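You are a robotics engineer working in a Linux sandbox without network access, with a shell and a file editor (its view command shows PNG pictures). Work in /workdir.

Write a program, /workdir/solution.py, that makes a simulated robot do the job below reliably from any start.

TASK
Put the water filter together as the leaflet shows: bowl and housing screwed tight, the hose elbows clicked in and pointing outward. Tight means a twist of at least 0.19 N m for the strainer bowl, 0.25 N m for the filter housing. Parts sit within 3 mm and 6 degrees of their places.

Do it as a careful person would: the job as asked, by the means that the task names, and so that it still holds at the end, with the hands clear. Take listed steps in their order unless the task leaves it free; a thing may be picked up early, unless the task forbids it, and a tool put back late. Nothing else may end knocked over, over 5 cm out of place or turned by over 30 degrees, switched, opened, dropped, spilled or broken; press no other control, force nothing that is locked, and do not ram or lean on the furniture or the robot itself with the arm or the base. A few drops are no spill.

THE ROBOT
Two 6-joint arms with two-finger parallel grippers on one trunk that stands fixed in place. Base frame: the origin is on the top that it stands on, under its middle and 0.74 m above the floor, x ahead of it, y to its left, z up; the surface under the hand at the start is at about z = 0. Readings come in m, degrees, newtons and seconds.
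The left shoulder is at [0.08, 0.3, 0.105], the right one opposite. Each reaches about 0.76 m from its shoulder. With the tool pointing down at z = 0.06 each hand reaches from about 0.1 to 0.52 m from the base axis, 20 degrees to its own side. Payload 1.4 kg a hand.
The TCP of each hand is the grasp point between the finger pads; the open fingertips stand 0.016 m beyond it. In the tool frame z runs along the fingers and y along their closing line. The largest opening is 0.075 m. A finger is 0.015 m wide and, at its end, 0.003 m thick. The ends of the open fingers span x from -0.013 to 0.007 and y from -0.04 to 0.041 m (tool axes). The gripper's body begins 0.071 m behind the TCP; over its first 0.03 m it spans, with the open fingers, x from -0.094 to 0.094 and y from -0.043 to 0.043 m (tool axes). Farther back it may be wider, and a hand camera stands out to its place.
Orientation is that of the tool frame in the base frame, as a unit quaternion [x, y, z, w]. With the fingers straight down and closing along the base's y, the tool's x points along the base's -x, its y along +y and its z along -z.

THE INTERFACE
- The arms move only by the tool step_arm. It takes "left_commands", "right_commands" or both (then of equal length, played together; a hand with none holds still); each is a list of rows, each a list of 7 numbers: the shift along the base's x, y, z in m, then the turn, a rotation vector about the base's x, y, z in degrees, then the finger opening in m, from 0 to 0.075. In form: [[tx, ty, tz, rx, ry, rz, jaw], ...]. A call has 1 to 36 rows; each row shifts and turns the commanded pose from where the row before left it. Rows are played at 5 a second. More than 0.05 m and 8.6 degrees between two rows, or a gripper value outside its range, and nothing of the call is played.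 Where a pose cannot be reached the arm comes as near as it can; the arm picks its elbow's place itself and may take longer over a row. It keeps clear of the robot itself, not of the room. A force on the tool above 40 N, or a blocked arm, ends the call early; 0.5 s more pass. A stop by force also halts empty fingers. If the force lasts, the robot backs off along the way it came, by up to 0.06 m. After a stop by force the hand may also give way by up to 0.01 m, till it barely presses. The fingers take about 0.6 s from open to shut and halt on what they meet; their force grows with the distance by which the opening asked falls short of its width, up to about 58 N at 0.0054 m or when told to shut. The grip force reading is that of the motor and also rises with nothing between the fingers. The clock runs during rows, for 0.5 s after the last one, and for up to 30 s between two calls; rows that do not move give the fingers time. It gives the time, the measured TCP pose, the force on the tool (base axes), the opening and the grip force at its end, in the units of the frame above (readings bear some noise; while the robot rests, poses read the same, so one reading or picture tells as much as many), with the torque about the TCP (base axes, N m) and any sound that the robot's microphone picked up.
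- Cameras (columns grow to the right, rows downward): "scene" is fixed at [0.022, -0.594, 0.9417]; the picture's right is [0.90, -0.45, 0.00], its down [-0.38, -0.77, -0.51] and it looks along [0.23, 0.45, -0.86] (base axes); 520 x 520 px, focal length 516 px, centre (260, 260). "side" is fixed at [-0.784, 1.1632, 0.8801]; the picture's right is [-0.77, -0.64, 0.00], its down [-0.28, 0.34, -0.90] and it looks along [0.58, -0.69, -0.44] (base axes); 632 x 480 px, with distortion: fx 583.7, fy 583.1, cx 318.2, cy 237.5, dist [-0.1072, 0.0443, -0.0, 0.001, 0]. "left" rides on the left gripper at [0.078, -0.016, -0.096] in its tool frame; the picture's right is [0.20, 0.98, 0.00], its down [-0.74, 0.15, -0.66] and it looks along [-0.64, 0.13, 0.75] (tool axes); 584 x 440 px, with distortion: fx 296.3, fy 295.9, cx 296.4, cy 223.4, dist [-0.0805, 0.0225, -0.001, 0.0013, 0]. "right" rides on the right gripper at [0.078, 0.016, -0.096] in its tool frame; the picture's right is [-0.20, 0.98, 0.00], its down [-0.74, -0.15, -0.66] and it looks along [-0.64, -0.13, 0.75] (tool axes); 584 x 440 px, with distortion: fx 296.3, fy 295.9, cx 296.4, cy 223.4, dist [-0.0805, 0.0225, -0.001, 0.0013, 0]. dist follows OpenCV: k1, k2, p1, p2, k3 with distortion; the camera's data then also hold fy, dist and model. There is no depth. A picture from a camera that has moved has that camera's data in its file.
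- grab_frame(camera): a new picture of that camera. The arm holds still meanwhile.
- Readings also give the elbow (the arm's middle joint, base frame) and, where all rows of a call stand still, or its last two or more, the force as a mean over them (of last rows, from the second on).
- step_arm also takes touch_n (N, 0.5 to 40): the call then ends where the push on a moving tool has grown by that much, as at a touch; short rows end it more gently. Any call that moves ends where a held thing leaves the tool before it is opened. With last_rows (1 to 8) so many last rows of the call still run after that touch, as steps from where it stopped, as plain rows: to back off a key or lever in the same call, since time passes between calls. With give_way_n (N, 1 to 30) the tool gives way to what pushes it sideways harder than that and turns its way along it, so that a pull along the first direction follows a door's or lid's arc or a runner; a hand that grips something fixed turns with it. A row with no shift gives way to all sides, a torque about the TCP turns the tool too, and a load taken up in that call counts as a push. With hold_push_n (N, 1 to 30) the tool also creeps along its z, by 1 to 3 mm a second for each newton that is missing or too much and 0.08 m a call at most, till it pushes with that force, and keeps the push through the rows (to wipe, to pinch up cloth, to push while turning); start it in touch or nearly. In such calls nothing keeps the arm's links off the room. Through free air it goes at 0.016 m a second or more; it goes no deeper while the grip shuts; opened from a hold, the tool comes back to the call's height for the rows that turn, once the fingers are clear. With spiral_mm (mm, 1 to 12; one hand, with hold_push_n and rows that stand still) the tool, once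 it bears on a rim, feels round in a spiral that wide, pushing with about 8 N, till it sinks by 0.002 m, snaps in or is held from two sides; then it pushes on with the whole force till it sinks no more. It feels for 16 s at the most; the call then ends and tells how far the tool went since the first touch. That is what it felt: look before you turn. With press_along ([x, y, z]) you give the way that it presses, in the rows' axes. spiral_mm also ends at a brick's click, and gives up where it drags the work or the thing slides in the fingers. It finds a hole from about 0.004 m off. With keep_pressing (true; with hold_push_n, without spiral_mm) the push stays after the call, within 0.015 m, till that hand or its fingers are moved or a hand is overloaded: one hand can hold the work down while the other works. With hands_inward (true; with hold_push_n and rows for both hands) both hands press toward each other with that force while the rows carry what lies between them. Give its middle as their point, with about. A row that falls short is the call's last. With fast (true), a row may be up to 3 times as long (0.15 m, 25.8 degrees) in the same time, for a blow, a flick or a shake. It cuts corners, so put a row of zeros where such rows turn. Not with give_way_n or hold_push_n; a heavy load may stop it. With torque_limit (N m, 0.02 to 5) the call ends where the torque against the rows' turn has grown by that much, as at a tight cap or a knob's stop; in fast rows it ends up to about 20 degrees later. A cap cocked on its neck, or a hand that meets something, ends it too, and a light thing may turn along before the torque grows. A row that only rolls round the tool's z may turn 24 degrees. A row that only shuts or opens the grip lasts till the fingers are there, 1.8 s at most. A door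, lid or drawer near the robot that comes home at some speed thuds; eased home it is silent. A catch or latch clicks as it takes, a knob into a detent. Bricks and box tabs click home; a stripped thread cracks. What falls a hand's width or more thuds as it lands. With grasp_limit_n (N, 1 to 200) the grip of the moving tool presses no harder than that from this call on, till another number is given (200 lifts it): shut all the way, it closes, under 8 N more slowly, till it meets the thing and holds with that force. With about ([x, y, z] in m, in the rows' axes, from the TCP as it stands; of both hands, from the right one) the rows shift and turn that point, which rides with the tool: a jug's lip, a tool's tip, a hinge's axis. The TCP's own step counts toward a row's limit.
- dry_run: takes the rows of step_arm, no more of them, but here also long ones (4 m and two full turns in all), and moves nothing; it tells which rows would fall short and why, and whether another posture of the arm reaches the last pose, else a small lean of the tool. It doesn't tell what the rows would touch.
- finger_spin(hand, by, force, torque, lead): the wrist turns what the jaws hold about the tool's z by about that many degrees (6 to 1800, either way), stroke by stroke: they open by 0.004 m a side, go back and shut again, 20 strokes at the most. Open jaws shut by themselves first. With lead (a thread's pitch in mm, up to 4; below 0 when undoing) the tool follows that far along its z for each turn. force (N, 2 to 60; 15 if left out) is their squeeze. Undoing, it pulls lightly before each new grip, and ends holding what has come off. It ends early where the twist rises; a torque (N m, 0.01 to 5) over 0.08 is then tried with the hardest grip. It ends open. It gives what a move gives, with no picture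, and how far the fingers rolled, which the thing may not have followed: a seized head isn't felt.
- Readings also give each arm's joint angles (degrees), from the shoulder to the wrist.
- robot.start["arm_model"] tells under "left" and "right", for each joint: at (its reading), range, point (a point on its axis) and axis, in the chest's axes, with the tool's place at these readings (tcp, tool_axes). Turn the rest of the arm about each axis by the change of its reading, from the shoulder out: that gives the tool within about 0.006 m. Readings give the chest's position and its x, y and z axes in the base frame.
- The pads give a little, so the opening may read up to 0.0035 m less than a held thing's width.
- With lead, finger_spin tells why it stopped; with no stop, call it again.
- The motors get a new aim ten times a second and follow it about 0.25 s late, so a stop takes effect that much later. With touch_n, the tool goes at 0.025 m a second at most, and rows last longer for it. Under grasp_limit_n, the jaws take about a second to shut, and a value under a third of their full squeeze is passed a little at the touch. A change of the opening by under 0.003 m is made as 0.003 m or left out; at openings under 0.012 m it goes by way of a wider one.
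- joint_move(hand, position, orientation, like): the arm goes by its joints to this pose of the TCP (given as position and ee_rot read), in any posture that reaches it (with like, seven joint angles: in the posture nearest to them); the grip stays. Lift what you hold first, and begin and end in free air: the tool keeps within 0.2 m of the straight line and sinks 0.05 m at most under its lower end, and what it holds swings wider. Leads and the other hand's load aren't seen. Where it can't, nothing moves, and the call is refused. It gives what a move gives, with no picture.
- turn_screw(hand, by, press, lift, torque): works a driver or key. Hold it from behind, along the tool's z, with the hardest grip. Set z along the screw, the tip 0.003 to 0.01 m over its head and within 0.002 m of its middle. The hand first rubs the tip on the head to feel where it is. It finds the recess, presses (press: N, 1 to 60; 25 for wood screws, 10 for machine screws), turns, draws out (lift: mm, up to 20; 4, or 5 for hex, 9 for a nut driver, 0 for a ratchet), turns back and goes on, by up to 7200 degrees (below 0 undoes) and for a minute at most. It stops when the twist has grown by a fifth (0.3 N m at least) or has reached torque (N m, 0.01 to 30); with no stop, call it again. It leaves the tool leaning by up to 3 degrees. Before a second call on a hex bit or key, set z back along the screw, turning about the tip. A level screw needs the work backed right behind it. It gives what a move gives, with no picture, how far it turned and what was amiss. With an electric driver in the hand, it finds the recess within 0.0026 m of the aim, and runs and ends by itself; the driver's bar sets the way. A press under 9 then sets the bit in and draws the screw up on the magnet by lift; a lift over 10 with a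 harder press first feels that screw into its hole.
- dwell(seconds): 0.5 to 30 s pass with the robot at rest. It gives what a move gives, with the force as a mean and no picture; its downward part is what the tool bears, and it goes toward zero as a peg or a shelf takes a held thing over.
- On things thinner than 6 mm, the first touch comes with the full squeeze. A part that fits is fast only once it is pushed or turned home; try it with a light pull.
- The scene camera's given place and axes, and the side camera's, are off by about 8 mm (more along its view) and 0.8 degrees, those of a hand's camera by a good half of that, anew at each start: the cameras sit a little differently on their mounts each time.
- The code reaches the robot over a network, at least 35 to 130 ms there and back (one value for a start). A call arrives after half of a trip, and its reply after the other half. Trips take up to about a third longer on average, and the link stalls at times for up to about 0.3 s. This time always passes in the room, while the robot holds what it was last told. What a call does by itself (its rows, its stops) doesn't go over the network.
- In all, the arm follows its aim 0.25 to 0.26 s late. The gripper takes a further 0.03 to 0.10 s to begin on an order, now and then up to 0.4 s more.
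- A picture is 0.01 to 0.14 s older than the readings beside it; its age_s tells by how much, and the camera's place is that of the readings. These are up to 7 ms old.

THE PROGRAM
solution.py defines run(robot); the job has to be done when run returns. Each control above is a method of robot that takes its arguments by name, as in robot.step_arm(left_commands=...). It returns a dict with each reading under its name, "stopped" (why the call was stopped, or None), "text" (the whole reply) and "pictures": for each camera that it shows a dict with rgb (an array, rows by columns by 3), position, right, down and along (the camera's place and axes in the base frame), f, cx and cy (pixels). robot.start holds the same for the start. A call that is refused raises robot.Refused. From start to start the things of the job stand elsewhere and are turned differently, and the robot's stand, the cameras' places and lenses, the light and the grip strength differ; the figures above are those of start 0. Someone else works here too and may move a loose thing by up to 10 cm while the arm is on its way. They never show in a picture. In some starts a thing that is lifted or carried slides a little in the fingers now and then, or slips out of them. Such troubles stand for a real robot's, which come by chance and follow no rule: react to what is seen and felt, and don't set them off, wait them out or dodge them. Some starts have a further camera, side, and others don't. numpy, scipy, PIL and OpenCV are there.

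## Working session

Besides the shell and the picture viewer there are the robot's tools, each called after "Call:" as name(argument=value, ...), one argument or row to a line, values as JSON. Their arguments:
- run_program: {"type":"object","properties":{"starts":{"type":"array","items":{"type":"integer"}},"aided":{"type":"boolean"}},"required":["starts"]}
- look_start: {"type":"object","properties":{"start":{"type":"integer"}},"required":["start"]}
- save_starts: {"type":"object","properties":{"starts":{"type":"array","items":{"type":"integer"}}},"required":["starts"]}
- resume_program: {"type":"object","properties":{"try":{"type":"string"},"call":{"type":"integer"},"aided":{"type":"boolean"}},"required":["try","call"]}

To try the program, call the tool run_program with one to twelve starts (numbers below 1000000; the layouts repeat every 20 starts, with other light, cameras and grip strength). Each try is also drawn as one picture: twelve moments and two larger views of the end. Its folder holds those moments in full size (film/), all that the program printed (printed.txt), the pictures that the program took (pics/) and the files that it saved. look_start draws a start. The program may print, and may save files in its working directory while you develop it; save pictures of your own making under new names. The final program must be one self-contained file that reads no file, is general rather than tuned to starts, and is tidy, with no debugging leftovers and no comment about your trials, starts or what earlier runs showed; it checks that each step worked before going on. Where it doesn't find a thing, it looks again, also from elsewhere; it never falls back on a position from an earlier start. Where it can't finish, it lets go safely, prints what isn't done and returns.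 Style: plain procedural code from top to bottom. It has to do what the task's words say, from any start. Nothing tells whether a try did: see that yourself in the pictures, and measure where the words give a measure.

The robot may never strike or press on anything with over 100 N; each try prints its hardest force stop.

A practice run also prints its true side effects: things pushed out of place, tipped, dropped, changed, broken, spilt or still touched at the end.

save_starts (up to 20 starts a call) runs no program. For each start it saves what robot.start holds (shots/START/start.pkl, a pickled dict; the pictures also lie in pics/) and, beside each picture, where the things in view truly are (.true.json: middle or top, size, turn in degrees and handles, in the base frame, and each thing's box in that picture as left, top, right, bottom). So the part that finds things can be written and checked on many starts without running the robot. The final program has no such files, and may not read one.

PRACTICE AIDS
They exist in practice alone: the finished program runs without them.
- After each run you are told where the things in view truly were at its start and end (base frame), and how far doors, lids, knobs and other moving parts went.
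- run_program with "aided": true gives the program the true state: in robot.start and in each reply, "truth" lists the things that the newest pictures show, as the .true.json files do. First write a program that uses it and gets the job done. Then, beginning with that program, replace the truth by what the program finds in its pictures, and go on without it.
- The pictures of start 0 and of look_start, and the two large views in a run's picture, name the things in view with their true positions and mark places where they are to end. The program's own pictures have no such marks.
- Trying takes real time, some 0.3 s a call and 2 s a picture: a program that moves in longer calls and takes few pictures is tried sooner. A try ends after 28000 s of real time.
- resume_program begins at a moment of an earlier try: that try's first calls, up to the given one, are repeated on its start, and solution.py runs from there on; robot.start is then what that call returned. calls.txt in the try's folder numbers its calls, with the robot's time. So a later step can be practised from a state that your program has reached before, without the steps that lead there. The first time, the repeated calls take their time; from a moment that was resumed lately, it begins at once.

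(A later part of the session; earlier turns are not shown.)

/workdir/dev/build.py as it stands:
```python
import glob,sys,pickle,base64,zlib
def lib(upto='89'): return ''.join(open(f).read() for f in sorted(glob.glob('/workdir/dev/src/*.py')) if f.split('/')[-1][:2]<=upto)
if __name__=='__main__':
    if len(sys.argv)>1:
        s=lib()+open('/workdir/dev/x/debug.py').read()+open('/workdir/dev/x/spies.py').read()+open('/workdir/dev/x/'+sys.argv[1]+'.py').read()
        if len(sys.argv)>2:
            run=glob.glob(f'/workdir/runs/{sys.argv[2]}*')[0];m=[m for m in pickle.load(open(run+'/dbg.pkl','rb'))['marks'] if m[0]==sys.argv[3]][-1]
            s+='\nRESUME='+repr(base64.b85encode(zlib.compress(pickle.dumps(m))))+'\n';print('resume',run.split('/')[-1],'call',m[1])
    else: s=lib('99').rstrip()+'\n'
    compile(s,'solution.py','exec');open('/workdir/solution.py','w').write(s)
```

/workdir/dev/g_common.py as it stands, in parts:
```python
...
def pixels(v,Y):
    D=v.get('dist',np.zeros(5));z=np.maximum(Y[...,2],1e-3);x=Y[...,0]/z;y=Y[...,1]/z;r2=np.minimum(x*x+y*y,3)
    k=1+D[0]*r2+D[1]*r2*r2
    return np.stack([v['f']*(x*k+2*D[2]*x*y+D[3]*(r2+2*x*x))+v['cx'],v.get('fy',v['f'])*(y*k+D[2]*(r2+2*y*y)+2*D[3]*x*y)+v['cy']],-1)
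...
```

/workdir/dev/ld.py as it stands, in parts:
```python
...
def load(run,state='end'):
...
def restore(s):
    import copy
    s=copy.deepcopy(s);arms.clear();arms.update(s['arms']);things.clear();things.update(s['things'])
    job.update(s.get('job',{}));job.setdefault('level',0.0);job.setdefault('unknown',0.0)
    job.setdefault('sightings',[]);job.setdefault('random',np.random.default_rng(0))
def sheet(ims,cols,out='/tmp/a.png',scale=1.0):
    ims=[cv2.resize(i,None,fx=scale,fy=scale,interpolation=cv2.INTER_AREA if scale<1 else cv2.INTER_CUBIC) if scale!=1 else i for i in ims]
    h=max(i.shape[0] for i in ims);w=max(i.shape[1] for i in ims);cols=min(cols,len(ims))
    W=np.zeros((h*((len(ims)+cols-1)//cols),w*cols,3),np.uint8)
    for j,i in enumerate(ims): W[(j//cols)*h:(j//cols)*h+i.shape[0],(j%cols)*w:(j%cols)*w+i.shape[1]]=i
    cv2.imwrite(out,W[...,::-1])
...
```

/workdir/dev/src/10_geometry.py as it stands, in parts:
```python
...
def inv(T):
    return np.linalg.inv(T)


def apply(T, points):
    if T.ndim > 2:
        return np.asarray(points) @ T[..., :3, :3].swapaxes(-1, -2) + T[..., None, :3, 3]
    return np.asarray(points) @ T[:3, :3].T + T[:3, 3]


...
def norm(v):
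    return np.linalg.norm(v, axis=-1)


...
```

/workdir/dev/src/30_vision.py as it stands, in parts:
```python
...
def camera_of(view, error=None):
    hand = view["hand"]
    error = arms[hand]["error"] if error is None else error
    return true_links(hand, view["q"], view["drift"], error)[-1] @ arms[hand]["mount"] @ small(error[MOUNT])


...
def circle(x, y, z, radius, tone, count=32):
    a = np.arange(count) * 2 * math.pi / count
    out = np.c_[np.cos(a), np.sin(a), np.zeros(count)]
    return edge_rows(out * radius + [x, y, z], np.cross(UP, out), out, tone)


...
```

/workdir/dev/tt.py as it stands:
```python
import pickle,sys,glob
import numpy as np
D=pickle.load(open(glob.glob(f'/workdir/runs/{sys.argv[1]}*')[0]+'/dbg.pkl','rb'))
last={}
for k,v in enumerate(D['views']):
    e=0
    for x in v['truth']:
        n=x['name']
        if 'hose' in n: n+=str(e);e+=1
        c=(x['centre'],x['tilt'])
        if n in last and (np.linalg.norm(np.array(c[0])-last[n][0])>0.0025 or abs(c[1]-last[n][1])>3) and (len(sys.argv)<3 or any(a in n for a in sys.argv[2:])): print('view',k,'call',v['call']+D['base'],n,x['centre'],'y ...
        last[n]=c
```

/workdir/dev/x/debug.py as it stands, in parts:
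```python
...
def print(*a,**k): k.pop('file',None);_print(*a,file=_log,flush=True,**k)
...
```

```bash
cd /workdir/dev && cat src/75* src/80*
```

```text
# ---------------------------------------------------------------- finding a part again

END_ON = {BOWL: 0.52, HOUSING: 0.83}   # cosine between a part's axis and the best line of sight to its ends


def points_on(name):
    return apply(things[name], skin(SOLIDS[name], extent_of(name) / 3))


def close_views(name, count=2):
    """Views of the place where a thing was last seen, from different sides; of the bowl, across its axis."""
    def bonus(hand, q, eyes):
        along = abs(unit(eyes - middle_of(name)) @ things[name][:3, 2])
        return from_another_side(middle_of(name), views, 0.5)(hand, q, eyes) - 0.8 * along * (name == BOWL)

    views = []
    for _ in range(count):
        view = look_at(free_hands(), points_on(name), (0.13, 0.22), (42, 88), without=(name, RING if name == REST else None), bonus=bonus)
        views += [view] if view is not None else []
    return views


def search_for(name):
    """Looks for a part all over the bench, first where it was last seen."""
    last = middle_of(name) if name in things else np.array([0.3, 0, 0])
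    things.pop(name, None)
    for hand in free_hands():
        park(hand)
    job["unknown"], views, found = 0.1, [], False
    for _ in range(2):
        unseen = weights_about(last, 0.2)
        while not found and cover(unseen, views, 2):
            share, pose, _ = find_in(name, views[-2:], views)
            found = is_sure(name, share + 0.08)
    job["unknown"] = 0.0
    require(found, f"the {name} was not found")
    things[name] = pose


def reversed_pose(name, pose):
    return pose @ shift(z=SIZE[name][1]) @ turned(Y, math.pi)


def end_vote(name, view):
    """Above zero if a view along the bowl or the housing agrees with its pose about which end is open.
    The housing's bore is darker than its rim. From the clear bowl's open end the rim shows as a
    band with less blue; from its other end the opening is a pale disc."""
    camera, middle = camera_of(view), middle_of(name)
    along = unit(camera[:3, 3] - middle) @ things[name][:3, 2]
    near = frame(axes(-np.sign(along) * things[name][:3, 2], camera[:3, 3] - middle), middle) @ shift(z=-MIDDLE[name][2])

    def tint(points):
        uv = pixels(view, apply(inv(camera) @ near, np.array(points) * MM))
        free = ~lookup(view["mask"], uv, True)
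        return np.median([lookup(plane, uv[free], 0) for plane in colours(view)], 1) if free.mean() > 0.5 else np.full(3, np.nan)

    if name == HOUSING:
        light, _, blue = tint(circle(0, 0, 0, 26, BLUE)[:, :3]) - tint(circle(0, 0, 0, 16, BLUE)[:, :3])
        votes = np.clip([(light + blue - 0.22) / 0.1], -3, 3)
    else:
        blue = np.array([tint([[r * math.cos(a), r * math.sin(a), 0] for a in np.linspace(-1, 1, 23)])[2] for r in range(12, 30)])
        band = np.max([min(blue[k - 6:k].max(), blue[k:k + 7].max()) - blue[k] for k in range(6, 12)])
        patch = [(k, y) for k in np.linspace(0, 1, 5) for y in range(-9, 10, 2)]
        _, red, blue = tint([[14 * k - 10, y, 58] for k, y in patch]) - tint([[-20, y, 42 + 7 * k] for k, y in patch])
        votes = np.clip([(band - 0.065) / 0.03, (blue - red + 0.19) / 0.05], -1.5, 1.5)
    return -np.sign(along) * np.nansum(votes) * (abs(abs(along) - END_ON[name]) < 0.17)


def find_open_end(name, views):
    """Turns a hollow part's pose the right way round. Adds the views that it takes."""
    def bonus(hand, q, eyes):
        return (from_another_side(middle_of(name), views, 0.3)(hand, q, eyes)
                - 2 * abs(abs(unit(eyes - middle_of(name)) @ things[name][:3, 2]) - END_ON[name]))

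    for attempt in range(5):
        view = look_at(free_hands(), points_on(name), (0.13, 0.2), (32, 70), bonus=bonus, without=(name,))
        views += [view] if view is not None else []
        things[name] = fit_thing(name, things[name], views, (5, 3, 2))[1]
        vote = sum(end_vote(name, view) for view in views)
        if attempt and abs(vote) > 3.5:
            break
    if vote < 0:
        things[name] = fit_thing(name, reversed_pose(name, things[name]), views, (5, 3, 2))[1]


def locate(name):
    """Finds where a loose part lies now. Returns the close views that show it there."""
    for _ in range(4):
        if name in things:
            views = close_views(name)
            share, pose = fit_thing(name, things[name], views)
            if is_sure(name, share) and len(views) > 1 and is_plausible(name, pose, views):
                things[name] = pose
                return views
            share, pose, count = find_in(name, views, views)
            if is_sure(name, share + 0.08):
                things[name] = pose
                continue
        search_for(name)
    raise Unfinished(f"the {name} can't be made out")


# ---------------------------------------------------------------- taking and leaving a part

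def still_holds(hand):
    arm = arms[hand]
    return arm["load"] is not None and -0.007 < arm["gap"] - arm["grasp"]["width"] < 0.004


def let_go(hand, opening=None):
    """Eases the grip, so that the load settles between the fingers, and then opens the hand."""
    arm = arms[hand]
    solids_of()
    arm["load"] = None
    for gap in arm["gap"] + np.array([-0.4, 2.7]) * MM if arm["gap"] > 0.015 else ():
        set_jaw(hand, gap)
    set_jaw(hand, arm["grasp"]["opening"] if opening is None else opening)


def back_off(hand):
    glide(hand, tool_now(hand) @ shift(z=-BACK_OFF), step=0.01)


def centred(in_hand, grasp):
    """A part's pose in the hand after the closing fingers have squared and centred it."""
    contact = in_hand @ grasp["pose"]
    squared = rotm(np.cross(contact[:3, 1], [0, 1, 0])) @ contact[:3, :3]
    return frame(squared, contact[:3, 3] * [1, 0, 1]) @ inv(grasp["pose"])


def close_on(hand, name, grasp, force):
    arm = arms[hand]
    set_jaw(hand, 0.0, grasp_limit_n=force)
    play(hand, [arm["aim"]])
    arm.update(load=name, grasp=grasp)
    arm["in hand"] = arm["as grasped"] = centred(inv(tool_now(hand)) @ things[name], grasp)
    return still_holds(hand)


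def come_to(hand, tool, opening):
    """Brings the open hand in front of where it is to grasp. Tells whether it got there."""
    park(OTHER[hand])
    before = tool @ shift(z=-BACK_OFF)
    if go(hand, joints_for(hand, before), opening) and settle(hand, before, tolerance=1.5 * MM) < 0.005:
        return True
    shun(hand, tool)
    return False


def reach_in(hand, tool):
    reply = glide(hand, tool, step=0.008, touch_n=10)
    return (not reply["cut"] or norm(tool_now(hand)[:3, 3] - tool[:3, 3]) < 0.004) and settle(hand, tool, tolerance=0.7 * MM) < 0.004


def pick(name, plan, views):
    """Takes the part up as planned, if a last look shows it where it was. Tells whether it is in the hand."""
    hand, grasp = plan["hand"], plan["grasp"]
    if not come_to(hand, plan["here"] @ grasp["pose"], grasp["opening"]):
        return False
    view = snap(hand)
    share, _ = fit_thing(name, plan["here"], [view], (6, 4, 2), view)
    _, pose = fit_thing(name, plan["here"], views + [view], (6, 4, 3, 2), view)
    if is_sure(name, share + 0.2) and norm(apply(pose, MIDDLE[name]) - middle_of(name)) < 0.008:
        things[name] = pose
        tool = pose @ grasp["pose"]
        below = lowest_of(name, pose).clip(-0.005, 0.002) + MM - apply(tool, hand_corners(hand, grasp["opening"]))[:, 2].min()
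        if reach_in(hand, shift(z=max(below, 0)) @ tool) and close_on(hand, name, grasp, GRIP_FORCE[name]):
            glide(hand, shift(z=lift_for(name)) @ tool_now(hand), step=0.01)
            if still_holds(hand):
                return True
        set_jaw(hand, grasp["opening"])
        arms[hand]["load"] = None
        back_off(hand)
    shun(hand, plan["here"] @ grasp["pose"])
    return False


def sight_by_head(view, name):
    """Like sight_of, with the camera's pose made more exact by the head's edges in the picture."""
    camera, screens = camera_of(view), screens_in(view, (name,))
    pose, _, share, count = fit_pose(things["head"], spread(0.8 * MM, 0.15 * DEG, inv(camera) @ things["head"]), head_outline,
                                     [(view, camera, screens_in(view, ("head",)), 0)], (4, 2, 2))
    return (view, things["head"] @ inv(pose) @ camera, screens, 0.2) if share > 0.6 and count > 30 else (view, camera, screens, 1.0)


def measure_load(hand, views):
    """Finds how the part sits in the hand: about as it was grasped, unless it has plainly
    slid or swung since. Tells whether the views show it there."""
    arm = arms[hand]
    name, tool, grasped = arm["load"], tool_now(hand), arm["as grasped"]
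    sights = [sight_by_head(view, name) for view in views]

    def fit(start, slide, swing, reaches):
        spin = 6 * DEG if name in ELBOWS and arm["grasp"]["width"] < 0.03 else max(DEG, swing / 3)
        return fit_part(name, tool @ start, spread((slide, 0.6 * MM, slide), (max(DEG, swing / 4), swing, spin), start), sights, reaches)

    share, pose = fit(grasped, 1.5 * MM, 2 * DEG, (6, 4, 2, 2))
    slides = [turned(Y, a * DEG) @ shift(length) @ turned(Y, -a * DEG) for length in (0.01, 0.02) for a in range(0, 360, 45)]
    wider = [(slide @ grasped, 5 * MM, 8 * DEG, (12, 8, 5, 3, 2)) for slide in [shift()] + slides]
    wider.insert(1, (grasped, 10 * MM, 17 * DEG, (24, 18, 12, 8, 5, 3, 2)))
    for search in wider:
        if len(views) > 1 and share < BEYOND_DOUBT:
            slid = fit(*search)
            if slid[0] > share + (0.04 if name == BOWL else 0.1) and is_sure(name, slid[0] + 0.1):
                share, pose = slid
                arm["as grasped"] = inv(tool) @ pose
    if is_sure(name, share + 0.2):
        arm["in hand"] = inv(tool) @ pose
    return is_sure(name, share + 0.2)


def tool_for(hand, pose):
    """The tool's pose that brings its load to this pose."""
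    return pose @ inv(arms[hand]["in hand"])


def watch(hand, views):
    """A view from the other hand of the lower end of this hand's load and of what is below it, across the given views."""
    name, foot = arms[hand]["load"], load_now(hand)[:3, 3]
    points = np.vstack([circle(0, 0, z, extent_of(name) / 3, LIGHT, 8)[:, :3] for z in (-0.01, 0.005, 0.03)]) + foot

    def across(hand, q, eyes):
        ways = [unit((eye - foot) * [1, 1, 0]) for eye in [eyes] + [camera_of(view)[:3, 3] for view in views]]
        return 0.5 * np.min([abs(np.cross(ways[0], way)[:, 2]) for way in ways[1:]], 0)

    return look_at([OTHER[hand]], points, (0.13, 0.24), (12, 50), bonus=across, without=(name, "head", GAUZE, CARTRIDGE))


def line_up(hand, pose, tolerance):
    """Brings the held part to this pose, checked by both cameras, from more sides if it shows
    badly. Tells whether it is there."""
    arm, views, off = arms[hand], [], math.inf
    for attempt in range(5):
        if attempt:
            glide(hand, tool_for(hand, pose), step=0.008)
        settle(hand, tool_for(hand, pose), arm["in hand"][:3, 3], tolerance / 2)
        views, off = [snap(camera) for camera in (hand, OTHER[hand])[:max(len(views), 1)]], math.inf
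        for count in (2, 3, 4):
            if len(views) < count and still_holds(hand):
                views += filter(None, [watch(hand, views)])
            if (count > 2 or arm["load"] != BOWL) and still_holds(hand) and measure_load(hand, views):
                off = difference(pose, load_now(hand))
                off = max(norm(off[:2]), 0.03 * norm(off[3:5]))
                break
        if off < tolerance * (0.8 + 0.2 * attempt) or off == math.inf:
            break
    park(OTHER[hand])
    return still_holds(hand) and off < 3 * MM


def carry(hand, pose):
    """Carries the load to this pose by a clear way."""
    return go(hand, joints_for(hand, tool_for(hand, pose))) and still_holds(hand)


def lower(hand, pose, beyond=0.0):
    """Lowers the load to this pose, or by so much beyond. Tells whether it got there, or nearly, before it
    touched something. The joints' friction can feel like a touch, but doesn't come again."""
    for force in (3.5, 5, 6):
        cut = glide(hand, tool_for(hand, shift(z=-beyond) @ pose), step=0.004, touch_n=force)["cut"]
        if not cut or load_now(hand)[2, 3] < pose[2, 3] + 0.004:
            return True
    return False


def put_down(hand, pose=None):
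    """Sets the load down on the bench at this pose, or else right below; looks for one that has slipped out."""
    name = arms[hand]["load"]
    if pose is not None and still_holds(hand) and carry(hand, shift(z=0.025) @ pose):
        settle(hand, tool_for(hand, shift(z=0.025) @ pose), tolerance=MM)
    if still_holds(hand):
        now = load_now(hand)
        lower(hand, shift(z=-lowest_of(name, now)) @ now, 0.008)
        let_go(hand)
        back_off(hand)
    else:
        let_go(hand)
        search_for(name)


def set_aside(hand):
    """Puts the load down at a free spot: lying if its open end has to be told again,
    and just as it is held if there is no better way."""
    arm = arms[hand]
    name, best = arm["load"], (0, None)
    held = load_now(hand)
    held = shift(*-apply(held, MIDDLE[name])[:2], 0.012 - lowest_of(name, held)) @ held
    ways = [(1 if (rest[2, 2] > 0.9) != (name in END_ON) else 0.3, poses) for rest, poses in resting_poses(name)]
    ways.append((0.05, frame(None, free_spots(name))[:, None] @ turned(Z, np.radians(np.arange(0, 360, 30))) @ held))
    for worth, poses in ways:
        ease = worth * ease_of(hand, name, dict(arm["grasp"], pose=inv(arm["in hand"])), poses, 0.04)
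        best = max(best, (ease.max(), poses.reshape(-1, 4, 4)[ease.argmax()]), key=lambda option: option[0])
    put_down(hand, best[1])


def fetch(name):
    """Gets a part into a hand that can take it to its place. Returns the hand, and the
    part's pose there as that hand can reach it."""
    known_end = False
    for _ in range(8):
        before = things.get(name)
        views = locate(name)
        known_end = known_end and angle(before[:3, 2], things[name][:3, 2]) < 30 * DEG
        if name in END_ON and not known_end and (name == HOUSING or abs(things[name][2, 2]) < 0.5):
            find_open_end(name, views)
        plan = plan_for(name)
        known_end = pick(name, plan, views)
        if known_end and plan["relay"]:
            put_down(plan["hand"], plan["there"])
        elif known_end:
            return plan["hand"], plan["there"]
    raise Unfinished(f"the {name} could not be picked up")


def move_out(name):
    """Lays an elbow in the open while a hand can still get at it."""
    for _ in range(3):
        if name not in things or not way_out(name):
            return
        views = locate(name)
        plan = way_out(name)
        if plan and pick(name, plan, views):
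            put_down(plan["hand"], plan["there"])


# ---------------------------------------------------------------- checking a part on the head

def find_on_head(name, guess):
    """Looks at a part that should be about at this pose on the head; it may lean, and an elbow may be turned any way.
    Returns how far it is off its seat, or None if it doesn't show there."""
    things[name], views, guesses = guess, [], [shift(z=up) @ guess for up in (0, 0.004, 0.008, 0.016)]
    prior = spread((3 * MM, 3 * MM, 5 * MM), (4 * DEG, 4 * DEG, 15 * DEG), shift(*-MIDDLE[name]))
    if name in ELBOWS:
        prior = spread((0.5 * MM, 0.5 * MM, 4 * MM), (1.5 * DEG, 1.5 * DEG, 15 * DEG), shift(z=-0.012))
        guesses += [shift(z=up) @ guess @ turned(Z, a * DEG) for up in (0, 0.008) for a in range(10, 360, 20)]
    elif name != RING:
        guesses += [guess @ turned(Z, a * DEG) @ shift(-0.004) @ turned(Y, 14 * DEG) for a in range(0, 360, 45)]
    for _ in range(3):
        views += close_views(name)
        sights = [sight_by_head(view, name) for view in views[-4:]]
        share, pose = 0.0, guess
        for start in guesses:
            if share < BEYOND_DOUBT:
                share, pose = max((share, pose), fit_part(name, start, prior, sights, (12, 8, 5, 3, 2)), key=lambda fit: fit[0])
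        if is_sure(name, share + 0.08):
            things[name] = pose
            return difference(seat_of(name), pose)
    return None


def is_seated(name, off):
    """What is on a thread or a spigot can be off in height only."""
    if off is None:
        return False
    if name == RING or name in ELBOWS:
        return norm(off[:3]) < 2.2 * MM and norm(off[3:5 if name == RING else 6]) < 3.5 * DEG
    return abs(off[2]) < 2.5 * MM and norm(off[:2]) < 5 * MM


def is_home(name):
    return is_seated(name, find_on_head(name, seat_of(name)))


def touch_top(name, poses, gap, start, force):
    """Comes down from the height start on a part at one of these poses, with the fingertips
    this far apart along its y, till they meet it with this force. Returns the hand."""
    _, middle, half = SOLIDS[name][0]
    grasps = [dict(grasp_at(middle @ shift(z=half[2]), lean, (0.001, 0.016), gap, 1), opening=gap) for lean in (0, -10, 10, 20)]
    for _ in range(4):
        for _, hand, grasp, pose in holds_at(name, poses, start, product(arms, grasps))[:1]:
            tool = pose @ grasp["pose"]
            if come_to(hand, tool, gap):
                glide(hand, shift(z=start) @ tool, step=0.008)
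                settle(hand, shift(z=start) @ tool)
                glide(hand, shift(z=-0.004) @ tool, step=0.004, touch_n=force)
                return hand
    raise Unfinished(f"no hand can press the {name} down")


def seat_ring(name):
    """Presses the ring down where it hangs on the boss. Tells whether it lies on the head."""
    for _ in range(6):
        seat, off = seat_of(name), find_on_head(name, seat_of(name))
        if off is None or is_seated(name, off):
            return off is not None
        level = frame(axes(UP, seat[:3, :3] @ [off[3], off[4], 0]), seat[:3, 3]) @ turned(Z, np.radians([0, 180]))
        back_off(touch_top(name, level, 0.049, 0.022, 8))
    return False


# ---------------------------------------------------------------- screwing

STROKE_STEP = 6 * DEG
TIGHT = {BOWL: 0.19, HOUSING: 0.25}
TWIST_DOUBT = 0.15   # how much of a twist that is read may be the joints' friction, in N m
MOST_TURNS = 5.5


def longest_run(good):
    """The first index and the length of the longest run of True."""
    edges = np.flatnonzero(np.diff(np.r_[0, good, 0].astype(int))).reshape(-1, 2)
    return max(((a, b - a) for a, b in edges), key=lambda run: run[1], default=(0, 0))


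def plan_strokes(name):
    """The hand and grasp that can turn an upright part farthest clockwise, and the tool's poses along that stroke."""
    radius, height = SIZE[name]
    poses = frame(None, things[name][:3, 3]) @ turned(Z, -np.arange(0, 4 * math.pi, STROKE_STEP))
    best = (0, None, None, None)
    for hand in arms:
        for lean in (0, 8, 16, 25, -8, -16, 35):
            grasp = grasp_at(shift(z=height - 0.016), lean, (-0.001, 0.004), 2 * radius, 1)
            ease = np.tile(ease_of(hand, name, grasp, poses[:len(poses) // 2], 0.01), 2)
            first, count = longest_run(ease > 0.45)
            merit = min(count, 24) * (1 - abs(lean) / 70) * ease[first:first + count].sum() / max(count, 1)
            if merit > best[0]:
                first += max(count - 26, 0) // 2
                best = (merit, hand, grasp, poses[first:first + min(count, 26)] @ grasp["pose"])
    require(best[0] > 2, f"no hand can turn the {name}")
    return best[1:]


def stroke(hand, grasp, tools, force, press, **options):
    """Grips, takes the tool through its poses while it presses down by so much, lets go and turns back.
    Returns how many turns it made and the twist that it met at the end; None if the fingers lost the part."""
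    arm, way = arms[hand], joints_for(hand, tools)
    settle(hand, tools[0], tolerance=MM)
    set_jaw(hand, 0.0, grasp_limit_n=force)
    if abs(arm["gap"] - grasp["width"]) < 0.005:
        play(hand, joints_for(hand, shift(z=-press) @ tools), **options)
    if abs(arm["gap"] - grasp["width"]) > 0.005:
        set_jaw(hand, arm["gap"] + 0.004)
        return None
    along, reached = tool_now(hand)[:3, 2], norm(way - arm["aim"]).argmin()
    twist = min(arm["torque"][2], arm["torque"] @ along / along[2])
    set_jaw(hand, grasp["opening"])
    play(hand, way[reached::-1])
    return reached * STROKE_STEP / (2 * math.pi), twist


def screw_on(name, hand, grasp, tools):
    """Runs a part down its thread in long strokes, and once it resists, tightens it in short ones: in a long
    one the fingers would roll off. Their squeeze limits the twist: they slip, and grip a little harder each time.
    Returns whether the part is tight, and how many turns it ran."""
    force, turns, resists, tight = 14, 0, False, False
    for _ in range(60 if reach_in(hand, tools[0]) else 0):
        result = stroke(hand, grasp, tools[:5], force, 2.5 * MM) if resists else stroke(hand, grasp, tools, force, 2.5 * MM, torque_limit=0.22)
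        if result is None or turns > MOST_TURNS:
            break
        made, twist = result
        if twist > TIGHT[name] + TWIST_DOUBT * (1.6 if force < 50 else 1):
            tight = True
            break
        turns += 0 if resists else made
        force = min(force * (1.15 if twist > TWIST_DOUBT else 1), 58)
        resists = twist > 0.7 * TWIST_DOUBT or not resists and made * 2 * math.pi < (len(tools) - 2) * STROKE_STEP
    back_off(hand)
    return tight, turns


def screw_tight(name):
    """Screws a part on if it stands on its thread; one that binds too high up, or never takes, is
    undone and begun again. Tells whether it is tight and home."""
    for _ in range(4):
        off = find_on_head(name, at_height(seat_of(name), WAY_DOWN[name][2]))
        if off is None or norm(off[:2]) > 4 * MM or norm(off[3:5]) > 5 * DEG:
            break
        things[name] = shift(z=off[2]) @ seat_of(name)
        hand, grasp, tools = plan_strokes(name)
        if not come_to(hand, tools[0], grasp["opening"]):
            continue
        tight, turns = screw_on(name, hand, grasp, tools)
        if tight and is_home(name):
            return True
        if (tight or turns > MOST_TURNS) and come_to(hand, tools[-1], grasp["opening"]) and reach_in(hand, tools[-1]):
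            for _ in range(math.ceil(3.5 * 2 * math.pi / ((len(tools) - 1) * STROKE_STEP))):
                if stroke(hand, grasp, tools[::-1], 45, 0.0) is None:
                    break
            back_off(hand)
    return False


# ---------------------------------------------------------------- turning an elbow outward and clicking it in

STIFFNESS = np.array([80, 80, 80, 10, 10, 10])   # of the joints, in N m a radian


def plan_twist(name, off):
    """Plans the twists that turn an elbow, which sits in its port and is off by this angle, outward.
    Returns the hand and the grasp for the first of them, and the elbow's turns on its way."""
    holds, best = list(product(arms, upright_grasps() + spout_grasps())), (100, None, None, None)
    cannot_push = np.array([grasp["width"] < 0.015 for _, grasp in holds])
    for way in [off] + [off - math.copysign(2 * math.pi, off)] * bool(abs(off) > 20 * DEG):
        turns = np.linspace(way, 0, int(abs(way) / STROKE_STEP) + 2)
        eases = np.array([grasp["merit"] * ease_of(hand, name, grasp, seat_of(name) @ turned(Z, turns), 0.01) for hand, grasp in holds])
        ahead = np.zeros(len(turns))
        for k in reversed(range(len(turns) - 1)):
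            trouble = (np.minimum.accumulate(eases[:, k:], 1)[:, 1:] + 1e-6) ** -0.5 + ahead[k + 1:]
            trouble[:, -1] += 2 * cannot_push
            ahead[k] = trouble.min()
        hold, steps = np.unravel_index(trouble.argmin(), trouble.shape)
        best = min(best, (ahead[0] + 0.1 * abs(way), *holds[hold], turns[:steps + 2]), key=lambda plan: plan[0])
    require(best[1], f"no hand can turn the {name}")
    return best[1:]


def has_clicked():
    return "snap" in job["heard"] or "click" in job["heard"]


def push(hand, point):
    """Pushes straight down at this point of the tool, harder and harder till something clicks.
    The aim leads each joint by what its share of the force bends it."""
    arm, rest = arms[hand], arms[hand]["aim"]
    frames = links(base_of(hand), arm["q"])
    lead = np.array([T[:3, axis] @ np.cross(apply(frames[-1], point) - T[:3, 3], -UP) for T, axis in zip(frames, JOINT_AXIS)])
    for force in (8, 14, 20, 26, 31, 36):
        if has_clicked() or play(hand, joint_line(hand, arm["aim"], rest + force * lead / STIFFNESS, 0.004, 1.5 * DEG), rest=3)["cut"]:
            break
    play(hand, joint_line(hand, arm["aim"], rest, 0.008, 3 * DEG))


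def twist_outward(name, off):
    """Turns an elbow toward its way, and if it gets there pushes it in the same grip."""
    hand, grasp, turns = plan_twist(name, off[5])
    tools = shift(z=off[2]) @ seat_of(name) @ turned(Z, turns) @ grasp["pose"]
    if not come_to(hand, tools[0], grasp["opening"]):
        return
    if reach_in(hand, tools[0]) and close_on(hand, name, grasp, 50):
        play(hand, joints_for(hand, tools))
        settle(hand, tools[-1])
        if turns[-1] == 0 and grasp["width"] > 0.015:
            push(hand, inv(grasp["pose"])[:3, 3])
    let_go(hand, grasp["opening"])
    back_off(hand)


def click_in(name):
    """Turns an elbow that stands in its port outward and pushes it home, from its top if need be.
    Tells whether it is there."""
    presses = 0
    for _ in range(9):
        off = find_on_head(name, shift(z=MM) @ frame(axes(UP, things[name][:3, 0]), seat_of(name)[:3, 3]))
        if off is None or is_seated(name, off) and has_clicked():
            return off is not None
        if abs(off[5]) > 2.5 * DEG:
            twist_outward(name, off)
            continue
        require(presses < 3, f"the {name} doesn't click in")
        hand = touch_top(name, seat_of(name) @ turned(Z, np.radians(np.arange(0, 360, 30))), 0.0, off[2] + 0.008, 3)
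        push(hand, (0.001, 0, 0.016))
        back_off(hand)
        presses += 1
    return False
```

```bash
cd /workdir/dev && cat src/85* src/90*; cat x/full.py x/drop.py; cat log.sh odd.sh
```

```text
# ---------------------------------------------------------------- the steps of the leaflet

INSIDE = {BOWL: GAUZE, HOUSING: CARTRIDGE}


def hold_at(hand, pose, tolerance):
    """Lowers the load to this pose. Returns how far it is still off."""
    lower(hand, pose)
    return settle(hand, tool_for(hand, pose), arms[hand]["in hand"][:3, 3], tolerance)


def bring_down(hand, there):
    """Lines the load up over each narrow place and lowers it to where it is to be let go. Tells
    whether it got there. The finger inside the ring can't pass the top of the boss: it stops just above."""
    name = arms[hand]["load"]
    _, _, free, narrows = WAY_DOWN[name]
    for height, room in narrows:
        over = at_height(there, height + HOVER)
        if not lower(hand, over) or not line_up(hand, over, room):
            return False
    if name == RING:
        below = load_now(hand)[2, 3] - fingertip_height(hand)
        return hold_at(hand, at_height(there, free + max(below, 0)), 0.35 * MM) < 2 * MM and still_holds(hand)
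    close = at_height(there, narrows[-1][0] + 2.5 * MM)
    for _ in range(2):
        hold_at(hand, close, 0.5 * MM)
        for feeling in ({}, dict(spiral_mm=3)):
            sink(hand, load_now(hand)[2, 3] - free + MM, **feeling)
            if not still_holds(hand) or load_now(hand)[2, 3] < free + (4 if name in ELBOWS else 2.5) * MM:
                return still_holds(hand)
    return False


def set_on(name):
    """Fetches a part and leaves it on the head. Tells whether that worked; if not, the part is on the bench."""
    hand, there = fetch(name)
    above, job["heard"] = at_height(there, entry_height(name)), ""
    for _ in range(3):
        if not carry(hand, above):
            break
        if bring_down(hand, there):
            let_go(hand)
            back_off(hand)
            return True
        if still_holds(hand):
            glide(hand, shift(z=(above - load_now(hand))[2, 3]) @ tool_now(hand), step=0.005)
    if still_holds(hand):
        shun(hand, tool_for(hand, there))
    set_aside(hand)
    return False


def make_fast(name):
    """Does what is left to do for a part that has been set on the head. Tells whether it is home."""
    job["level"] = 0.0
    return (screw_tight if name in TIGHT else click_in if name in ELBOWS else seat_ring if name == RING else is_home)(name)


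def install(name):
    """Fits a part. Where the bowl or the housing has come off again, what belongs under it is checked first."""
    for arm in arms.values():
        arm["failed"] = []
    for _ in range(4):
        if set_on(name) and make_fast(name):
            return
        if name in INSIDE and locate(name) and not is_over_seat(name, things[name]) and not is_home(INSIDE[name]):
            install(INSIDE[name])
    raise Unfinished(f"the {name} doesn't go into its place")


def withdraw():
    """Puts down what the hands still hold and takes them away from the work."""
    for hand, arm in arms.items():
        try:
            if still_holds(hand):
                set_aside(hand)
            park(hand)
        except (Unfinished, job["robot"].Refused) as trouble:
            print(f"The {hand} hand stays where it is: {trouble}")


def run(robot):
    set_up(robot)
    to_do = list(PARTS)
    try:
        survey()
        while to_do:
            for elbow in ELBOWS if to_do[0] in (GAUZE, CARTRIDGE) else ():
                move_out(elbow)
            install(to_do[0])
            to_do.pop(0)
    except (Unfinished, robot.Refused) as trouble:
        print(f"Stopped: {trouble}. Not fitted: {', '.join(to_do)}.")
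    withdraw()
    if not to_do:
        print("The filter is put together.")
_set_on=set_on
def set_on(name):
    r=_set_on(name);mark(name+(' on' if r else ' aside'));return r
_pick=pick
def pick(name,plan,views):
    r=_pick(name,plan,views)
    return r
def body(robot):
    at=begin(robot)
    if at is None: survey();mark('survey');print('  found',len(things),'t',clock());at='survey'
    todo=list(PARTS)
    if at!='survey':
        name,_,how=at.rpartition(' ');todo=todo[todo.index(name)+(how=='done'):]
        if how=='on' and make_fast(name): mark(name+' done');todo.pop(0)
    for name in todo[:globals().get('STEPS',9)]:
        for elbow in ELBOWS if name in (GAUZE, CARTRIDGE) else (): move_out(elbow)
        install(name);mark(name+' done');print('  t',clock(),'cpu',round(time.process_time()))
    for hand in arms: park(hand)
run=guarded(body)
_carry=carry;DROPPED=set();RNG=np.random.default_rng(int(time.time()))
def carry(hand,pose):
    arm=arms[hand];name=arm['load']
    if name not in DROPPED:
        DROPPED.add(name);stops=route(hand,joints_for(hand,tool_for(hand,pose)),[arm['gap']])
        if stops:
            path=[q for a,b in zip([arm["aim"]]+stops,stops) for q in joint_line(hand,a,b)]
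            play(hand,path[:1+int(len(path)*RNG.uniform(0,0.8))]);solids_of();print('DROP',name,mm(middle_of(name)))
            set_jaw(hand,0.075 if name!=RING else 0.03);set_jaw(hand,0.0);mark(name+' dropped')
            return False
    return _carry(hand,pose)
def body(robot):
    at=begin(robot)
    if at is None: survey();mark('survey')
    for name in PARTS:
        try:
            for elbow in ELBOWS if name in (GAUZE, CARTRIDGE) else (): move_out(elbow)
            install(name);mark(name+' done')
        except Unfinished as e: print('Unfinished',e);job['unknown']=0.0
        print('  t',clock(),'cpu',round(time.process_time()))
    for hand in arms: park(hand)
run=guarded(body)
#!/bin/bash
# compact view of a run's log
grep -v '^    \|^  File\|find_in .* 0.00/0\|^Traceback' /workdir/runs/$1*/log.txt | sed 's/stop: stopped in row \([0-9]*\) (\([a-z]\)[a-z]* hand): the force on the tool changed.*/touch r\1]/; s/measure_load/ml/; s/ vs nominal//; s/ views//; s/strainer//g; s/filter //; s/  */ /g' | cut -c1-${2:-260}
#!/bin/bash
# what was unusual in runs
for d in /workdir/runs/$1*; do r=$(basename $d); echo "--- $r $(grep -c 'mark .* done' $d/log.txt) done, $(grep '^  t ' $d/log.txt | tail -1)"; ./log.sh $r 2000 | grep -o 'FAILED.*\|[a-z_]* FAILED.*\|[a-z_]* False.*\|find_on_head [a-z ]* None\|search_for.*\|set_aside.*\|move_out.*\|Unfinished.*\|Refused.*\|[A-Za-z]*Error.*\|out of reach.*\|the held thing.*\| None \|found [0-9] .*\|found 10.*\|find_in.*\|sink ..spiral.*\|touch_top.*\|push False.*\|force on the tool.*' | sed 's/out of reach, approached as far as the arm can: row [0-9, ]*//' | cut -c1-70 | tr '\n' '|' | cut -c1-${2:-700}; echo; done
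```

```bash
cd /workdir/dev && ./log.sh 043_start32 300 | grep -n -i 'DROP\|search\|find_in\|Unfin\|mark' | head -60; python3 tt.py 043_start32 bowl | tail -20
```

```text
1:== mark survey call 85 view 33
4:DROP gauze [365.9 53.9 102. ]
5:== mark gauze dropped call 108 view 36
6: search_for gauze [428.5 44.2 17.4]
16:== mark gauze done call 170 view 49
21:DROP bowl [315.3 397.1 78.7]
22:== mark bowl dropped call 191 view 54
23: find_in bowl 0.40/2
24: find_in bowl 0.43/3
25: find_in bowl 0.43/3
26:Unfinished the bowl was not found
30:DROP seal ring [ 385.3 -251.4 60.9]
31:== mark seal ring dropped call 245 view 73
34: find_in seal ring 0.62/1
35: find_in seal ring 0.81/2
36: search_for seal ring [ 384.5 -251.5 12.5]
45:== mark seal ring done call 329 view 88
49:DROP cartridge [ 275.8 -126.2 99.3]
50:== mark cartridge dropped call 353 view 91
51: search_for cartridge [ 214.1 -116.9 18.9]
60:== mark cartridge done call 402 view 100
65:DROP housing [ 486.1 -211. 249.1]
66:== mark housing dropped call 428 view 105
67: search_for housing [ 499.7 -492.5 24.2]
84:== mark housing done call 704 view 129
88:DROP green elbow [208.5 160.6 137. ]
89:== mark green elbow dropped call 727 view 132
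90: search_for green elbow [130.1 53.7 10. ]
104:== mark green elbow done call 811 view 143
108:DROP orange elbow [449.7 24.1 236.6]
109:== mark orange elbow dropped call 826 view 146
110: search_for orange elbow [426.1 104.6 10.8]
126:== mark orange elbow done call 943 view 160
view 54 call 196 strainer bowl [0.283, 0.394, 0.029] yaw 179.0 tilt 180
```

```bash
cd /workdir/dev && cat x/debug.py x/spies.py ld.py; ls /workdir/runs | tail -20; df -h /workdir | tail -1; nproc
```

```text
import pickle,time,copy,traceback,sys,base64,zlib
np.set_printoptions(precision=4,suppress=True,linewidth=170)
DBG={'views':[],'calls':[],'truth':{},'marks':[],'base':0}
_log=open('log.txt','w');_print=print
def print(*a,**k): k.pop('file',None);_print(*a,file=_log,flush=True,**k)
def _state(): return copy.deepcopy(dict(arms={h:{k:v for k,v in a.items() if k not in('lens',)} for h,a in arms.items()},things=things,job={k:v for k,v in job.items() if k not in('robot','sightings')}))
def _truth(r):
    t=r.get('truth')
    if t: DBG['truth']=t
_snap=snap
def snap(hand):
    v=_snap(hand)
    d={k:x for k,x in v.items() if k not in('rgb','mask','border')};d['state']=_state();d['truth']=DBG['truth'];d['call']=len(DBG['calls'])
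    v['n']=len(DBG['views']);DBG['views'].append(d);return v
class Spy:
    def __init__(s,robot): s._r=robot;s.start=robot.start;s.Refused=robot.Refused;_truth(robot.start)
    def __getattr__(s,name):
        def f(**kw):
            r=getattr(s._r,name)(**kw);_truth(r)
            DBG['calls'].append((name,kw,{k:v for k,v in r.items() if k not in('pictures','truth')}))
            extra=[l for l in r['text'].split('\n') if 'out of reach' in l or 'sound' in l.lower()]
            if name!='dry_run' and (r['stopped'] and 'torque' not in r['stopped'] or extra): print('   [',DBG['base']+len(DBG['calls']),'stop:',str(r['stopped'])[:90],str(extra)[:200] if extra else '',']')
            return r
        return f
def mark(label):
    DBG['marks'].append((label,DBG['base']+len(DBG['calls']),_state(),{h:{k:v for k,v in a['lens'].items() if k!='border'} for h,a in arms.items()}));print('== mark',label,'call',DBG['marks'][-1][1],'view',len(DBG['views']))
def begin(robot):
    if 'RESUME' not in globals(): set_up(Spy(robot));return None
    label,n,s,lens=pickle.loads(zlib.decompress(base64.b85decode(RESUME)))
    DBG['base']=n;arms.update(s['arms']);[a.setdefault('failed',[]) for a in arms.values()];things.update(s['things']);job['heard']='';job.update(s['job'],robot=Spy(robot),sightings=[])
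    b=np.ones((440,584),bool);b[4:-4,4:-4]=False
    for h in arms: arms[h]['lens']=dict(lens[h],border=b)
    return label
def dump():
    DBG['end']=_state();DBG['sightings']=job.get('sightings')
    pickle.dump(DBG,open('dbg.pkl','wb'))
def mm(x): return (np.asarray(x)*1000).round(1)
def dg(x): return np.degrees(x).round(1)
def tell(p):
    g=p['grasp'];return f"{p['hand']} merit {p['merit']:.2f} lean {np.degrees(angle(g['pose'][:3,2],-UP))*np.sign(g['pose'][2,0]):.0f} w{g['width']*1000:.0f}"+(f" RELAY to {p['there'][:3,3].round(2)} z{p['there'][:3,2].round(1)}" if p['relay'] else '')
def spy_on(name,show):
    f=globals()[name]
    def g(*a,**k):
        n=len(DBG['calls']);r=f(*a,**k);s=show(r,len(DBG['calls'])-n,*a,**k)
        if s: print(' ',name,s)
        return r
    globals()[name]=g
def guarded(body):
    def run(robot):
        try: body(robot)
        except Exception as e: traceback.print_exc(file=_log);_print('EXC',repr(e),[m[0] for m in DBG['marks']][-1:])
        finally: dump()
    return run
spy_on('find_in',lambda r,n,name,*a:f'{name} {r[0]:.2f}/{r[2]}' if not is_sure(name,r[0]-0.08) else '')
spy_on('settle',lambda r,n,*a,**k:f'{r*1000:.1f}mm {n} calls' if r>0.002 else '')
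spy_on('plan_for',lambda r,n,name,*a:name+' '+tell(r))
spy_on('pick',lambda r,n,*a:'' if r else 'FAILED')
spy_on('go',lambda r,n,*a:'' if r else f'FAILED after {n}')
spy_on('find_open_end',lambda r,n,name,views:str([(v['n'],round(float(end_vote(name,v)),1)) for v in views]))
spy_on('close_on',lambda r,n,hand,*a:f"{r} gap {mm(arms[hand]['gap'])} force {DBG['calls'][-1][2][hand+'_grasp_force']}")
def held(r,n,hand,views):
    a=arms[hand];d=difference(inv(a['grasp']['pose']),a['in hand']);return f"{r} views {[v['n'] for v in views]} vs nominal {mm(d[:3])} {dg(d[3:])}"
spy_on('measure_load',held)
def inhead(T): return apply(inv(things['head']),T[:3,3])
spy_on('find_on_head',lambda r,n,name,*a:f'{name} '+('None' if r is None else f'{mm(r[:3])} {dg(r[3:])}'))
spy_on('move_out',lambda r,n,name:f'{name} {n} calls' if n else '')
spy_on('plan_strokes',lambda r,n,name:f"{r[0]} {len(r[2])} lean {dg(angle(r[1]['pose'][:3,2],-UP))}")
spy_on('plan_twist',lambda r,n,name,off:f"{r[0]} {dg(r[2][0])}..{dg(r[2][-1])} w{r[1]['width']*1000:.0f} lean {dg(angle(r[1]['pose'][:3,2],-UP))*np.sign(r[1]['pose'][2,0])}")
spy_on('push',lambda r,n,*a:f'{has_clicked()} {n}')
spy_on('touch_top',lambda r,n,name,*a:f'{r} at {mm(apply(inv(seat_of(name))@tool_now(r),[0.001,0,0.016]))}')
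spy_on('sink',lambda r,n,hand,*a,**k:str(list(k))+str(mm(apply(inv(seat_of(arms[hand]['load'])),load_now(hand)[:3,3]))))
spy_on('line_up',lambda r,n,*a:'' if r else 'FAILED')
spy_on('bring_down',lambda r,n,hand,there:f"{r} at {mm(apply(inv(seat_of(arms[hand]['load'])),(tool_now(hand)@arms[hand]['in hand'])[:3,3]))}")
spy_on('search_for',lambda r,n,name:f'{name} {mm(middle_of(name))}')
spy_on('set_aside',lambda r,n,*a:'done')
_stroke=stroke
def stroke(*a,**k):
    r=_stroke(*a,**k);print(' ',r if r is None else f'{r[0]*360:.0f}:{r[1]:.2f}',end='');return r
def clock(): return ([0]+[c[2]['time'] for c in DBG['calls'] if 'time' in c[2]])[-1]
import sys,glob,pickle,os,json
sys.path.insert(0,'/workdir/dev')
import build
exec(build.lib())
np.set_printoptions(precision=4,suppress=True,linewidth=170)
def mm(x): return (np.asarray(x)*1000).round(1)
def dg(x): return np.degrees(x).round(1)
def load(run,state='end'):
    run=glob.glob(f'/workdir/runs/{run}*')[0] if not run.startswith('/') else run
    D=pickle.load(open(run+'/dbg.pkl','rb'))
    fs=sorted([f for f in glob.glob(run+'/pics/*.png') if not os.path.basename(f).startswith('000_')],key=lambda f:int(os.path.basename(f).split('_')[0]))
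    V=D['views'];fs=fs[len(fs)-len(V):];assert len(fs)==len(V),(len(fs),len(V))
    restore(D['end'])
    for i,(f,v) in enumerate(zip(fs,V)):
        v['file']=f;v['n']=i;v['rgb']=cv2.imread(f)[:,:,::-1].copy()
        b=np.ones(v['rgb'].shape[:2],bool);b[4:-4,4:-4]=False;v['border']=b;v.setdefault('robot',fixed_solids())
        v['mask']=hand_mask(v)
    return D,V
def restore(s):
    import copy
    s=copy.deepcopy(s);arms.clear();arms.update(s['arms']);things.clear();things.update(s['things'])
    job.update(s.get('job',{}));job.setdefault('level',0.0);job.setdefault('unknown',0.0)
    job.setdefault('sightings',[]);job.setdefault('random',np.random.default_rng(0))
def sheet(ims,cols,out='/tmp/a.png',scale=1.0):
    ims=[cv2.resize(i,None,fx=scale,fy=scale,interpolation=cv2.INTER_AREA if scale<1 else cv2.INTER_CUBIC) if scale!=1 else i for i in ims]
    h=max(i.shape[0] for i in ims);w=max(i.shape[1] for i in ims);cols=min(cols,len(ims))
    W=np.zeros((h*((len(ims)+cols-1)//cols),w*cols,3),np.uint8)
    for j,i in enumerate(ims): W[(j//cols)*h:(j//cols)*h+i.shape[0],(j%cols)*w:(j%cols)*w+i.shape[1]]=i
    cv2.imwrite(out,W[...,::-1])
def draw_fit(view,seen,outline,zoom=2,screens=(),size=None,masked=True,rot=True):
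    rows=outline(inv(seen)[:3,3]);P=apply(seen,rows[:,:3]);uv=pixels(view,P)
    keep=(P[:,2]>0.03)&~lookup(view['mask'] if masked else view['border'],uv,True)&~hidden(P,np.zeros(3),screens,MM)
    off,_,_,good,_=match_edges(view,seen,outline,2,screens);uv=uv[keep]
    im=cv2.resize(view['rgb'],None,fx=zoom,fy=zoom,interpolation=cv2.INTER_CUBIC)
    for p,o,g in zip(uv,off,good):
        cv2.circle(im,tuple(np.rint((p+.5)*zoom-.5).astype(int)),1,(0,255,255) if g and abs(o)<0.9 else (255,0,255) if g else (255,255,0),-1)
    if size and len(uv):
        c=(uv.max(0)+uv.min(0))/2*zoom;w,h=size;im=cv2.getRectSubPix(im,(w,h),tuple(map(float,np.rint(c)+.5)))
    elif size: im=cv2.resize(im,size,interpolation=cv2.INTER_AREA)
    return im[::-1,::-1] if rot else im
def draw_pts(im,view,P,col=(255,0,255),zoom=1,cam=None):
    Yc=apply(inv(camera_of(view) if cam is None else cam),P);uv=pixels(view,Yc)[(Yc[:,2]>0.02)&(norm(Yc[:,:2])<1.45*Yc[:,2])]
    for p in uv: cv2.circle(im,tuple(np.rint((p+.5)*zoom-.5).astype(int)),0 if zoom==1 else 1,col,-1)
038_start23
038_start24
038_start35
038_start38
038_start54
039_start16
040_start35
041_start35
042_start21
042_start22
042_start25
042_start27
042_start28
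042_start30
042_start36
042_start40
043_start26
043_start29
043_start31
043_start32
/dev/vda        252G  3.2G   78G   4% /
2
```

```bash
cd /workdir/dev && cat > t60.py <<'E'
from ld import *
D,V=load('043_start32')
P=np.array([0.283,0.394,0.029])
ims=[]
for v in V[54:71]:
    restore(v['state'])
    cam=camera_of(v);l=apply(inv(cam),P);uv=pixels(v,l)
    ok=l[2]>0 and 0<uv[0]<584 and 0<uv[1]<440
    print(v['n'],v['hand'],uv.round(),round(norm(l),3),ok)
    if ok:
        im=v['rgb'].copy();cv2.circle(im,tuple(uv.astype(int)),60,(255,0,255),1);ims.append(im)
sheet(ims,3)
print([ (t['name'],t) for t in V[54]['truth'] if 'bowl' in t['name']] if isinstance(V[54]['truth'],list) else V[54]['truth'])
E
python3 t60.py; python3 tt.py 043_start32 bowl; grep -i bowl /workdir/runs/043_start32/*.txt | grep -v log.txt | head; ls /workdir/runs/043_start32
```

```text
54 left [195. 165.] 0.264 True
55 left [243.  86.] 0.248 True
56 left [452. 217.] 0.271 True
57 left [185. 378.] 0.303 True
58 left [417. 150.] 0.281 True
59 left [239. 155.] 0.277 True
60 left [185. 126.] 0.295 True
61 left [ 102. -272.] 0.221 False
62 left [190.  35.] 0.238 True
63 left [  2. -62.] 0.221 False
64 left [ 359. -189.] 0.242 False
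65 left [339. 239.] 0.279 True
66 left [194. 317.] 0.288 True
67 left [1402. -183.] 0.19 False
68 left [-141. -401.] 0.199 False
69 left [ 161. -517.] 0.148 False
70 right [ 759. -175.] 0.716 False
[('strainer bowl', {'name': 'strainer bowl', 'centre': [0.283, 0.394, 0.029], 'size': [0.048, 0.048, 0.058], 'yaw': 179.0, 'tilt': 180, 'foot_top_z': [0.0, 0.059]})]
view 54 call 196 strainer bowl [0.283, 0.394, 0.029] yaw 179.0 tilt 180
calls.txt
dbg.pkl
film
film.png
log.txt
pics
printed.txt
solution.py
```

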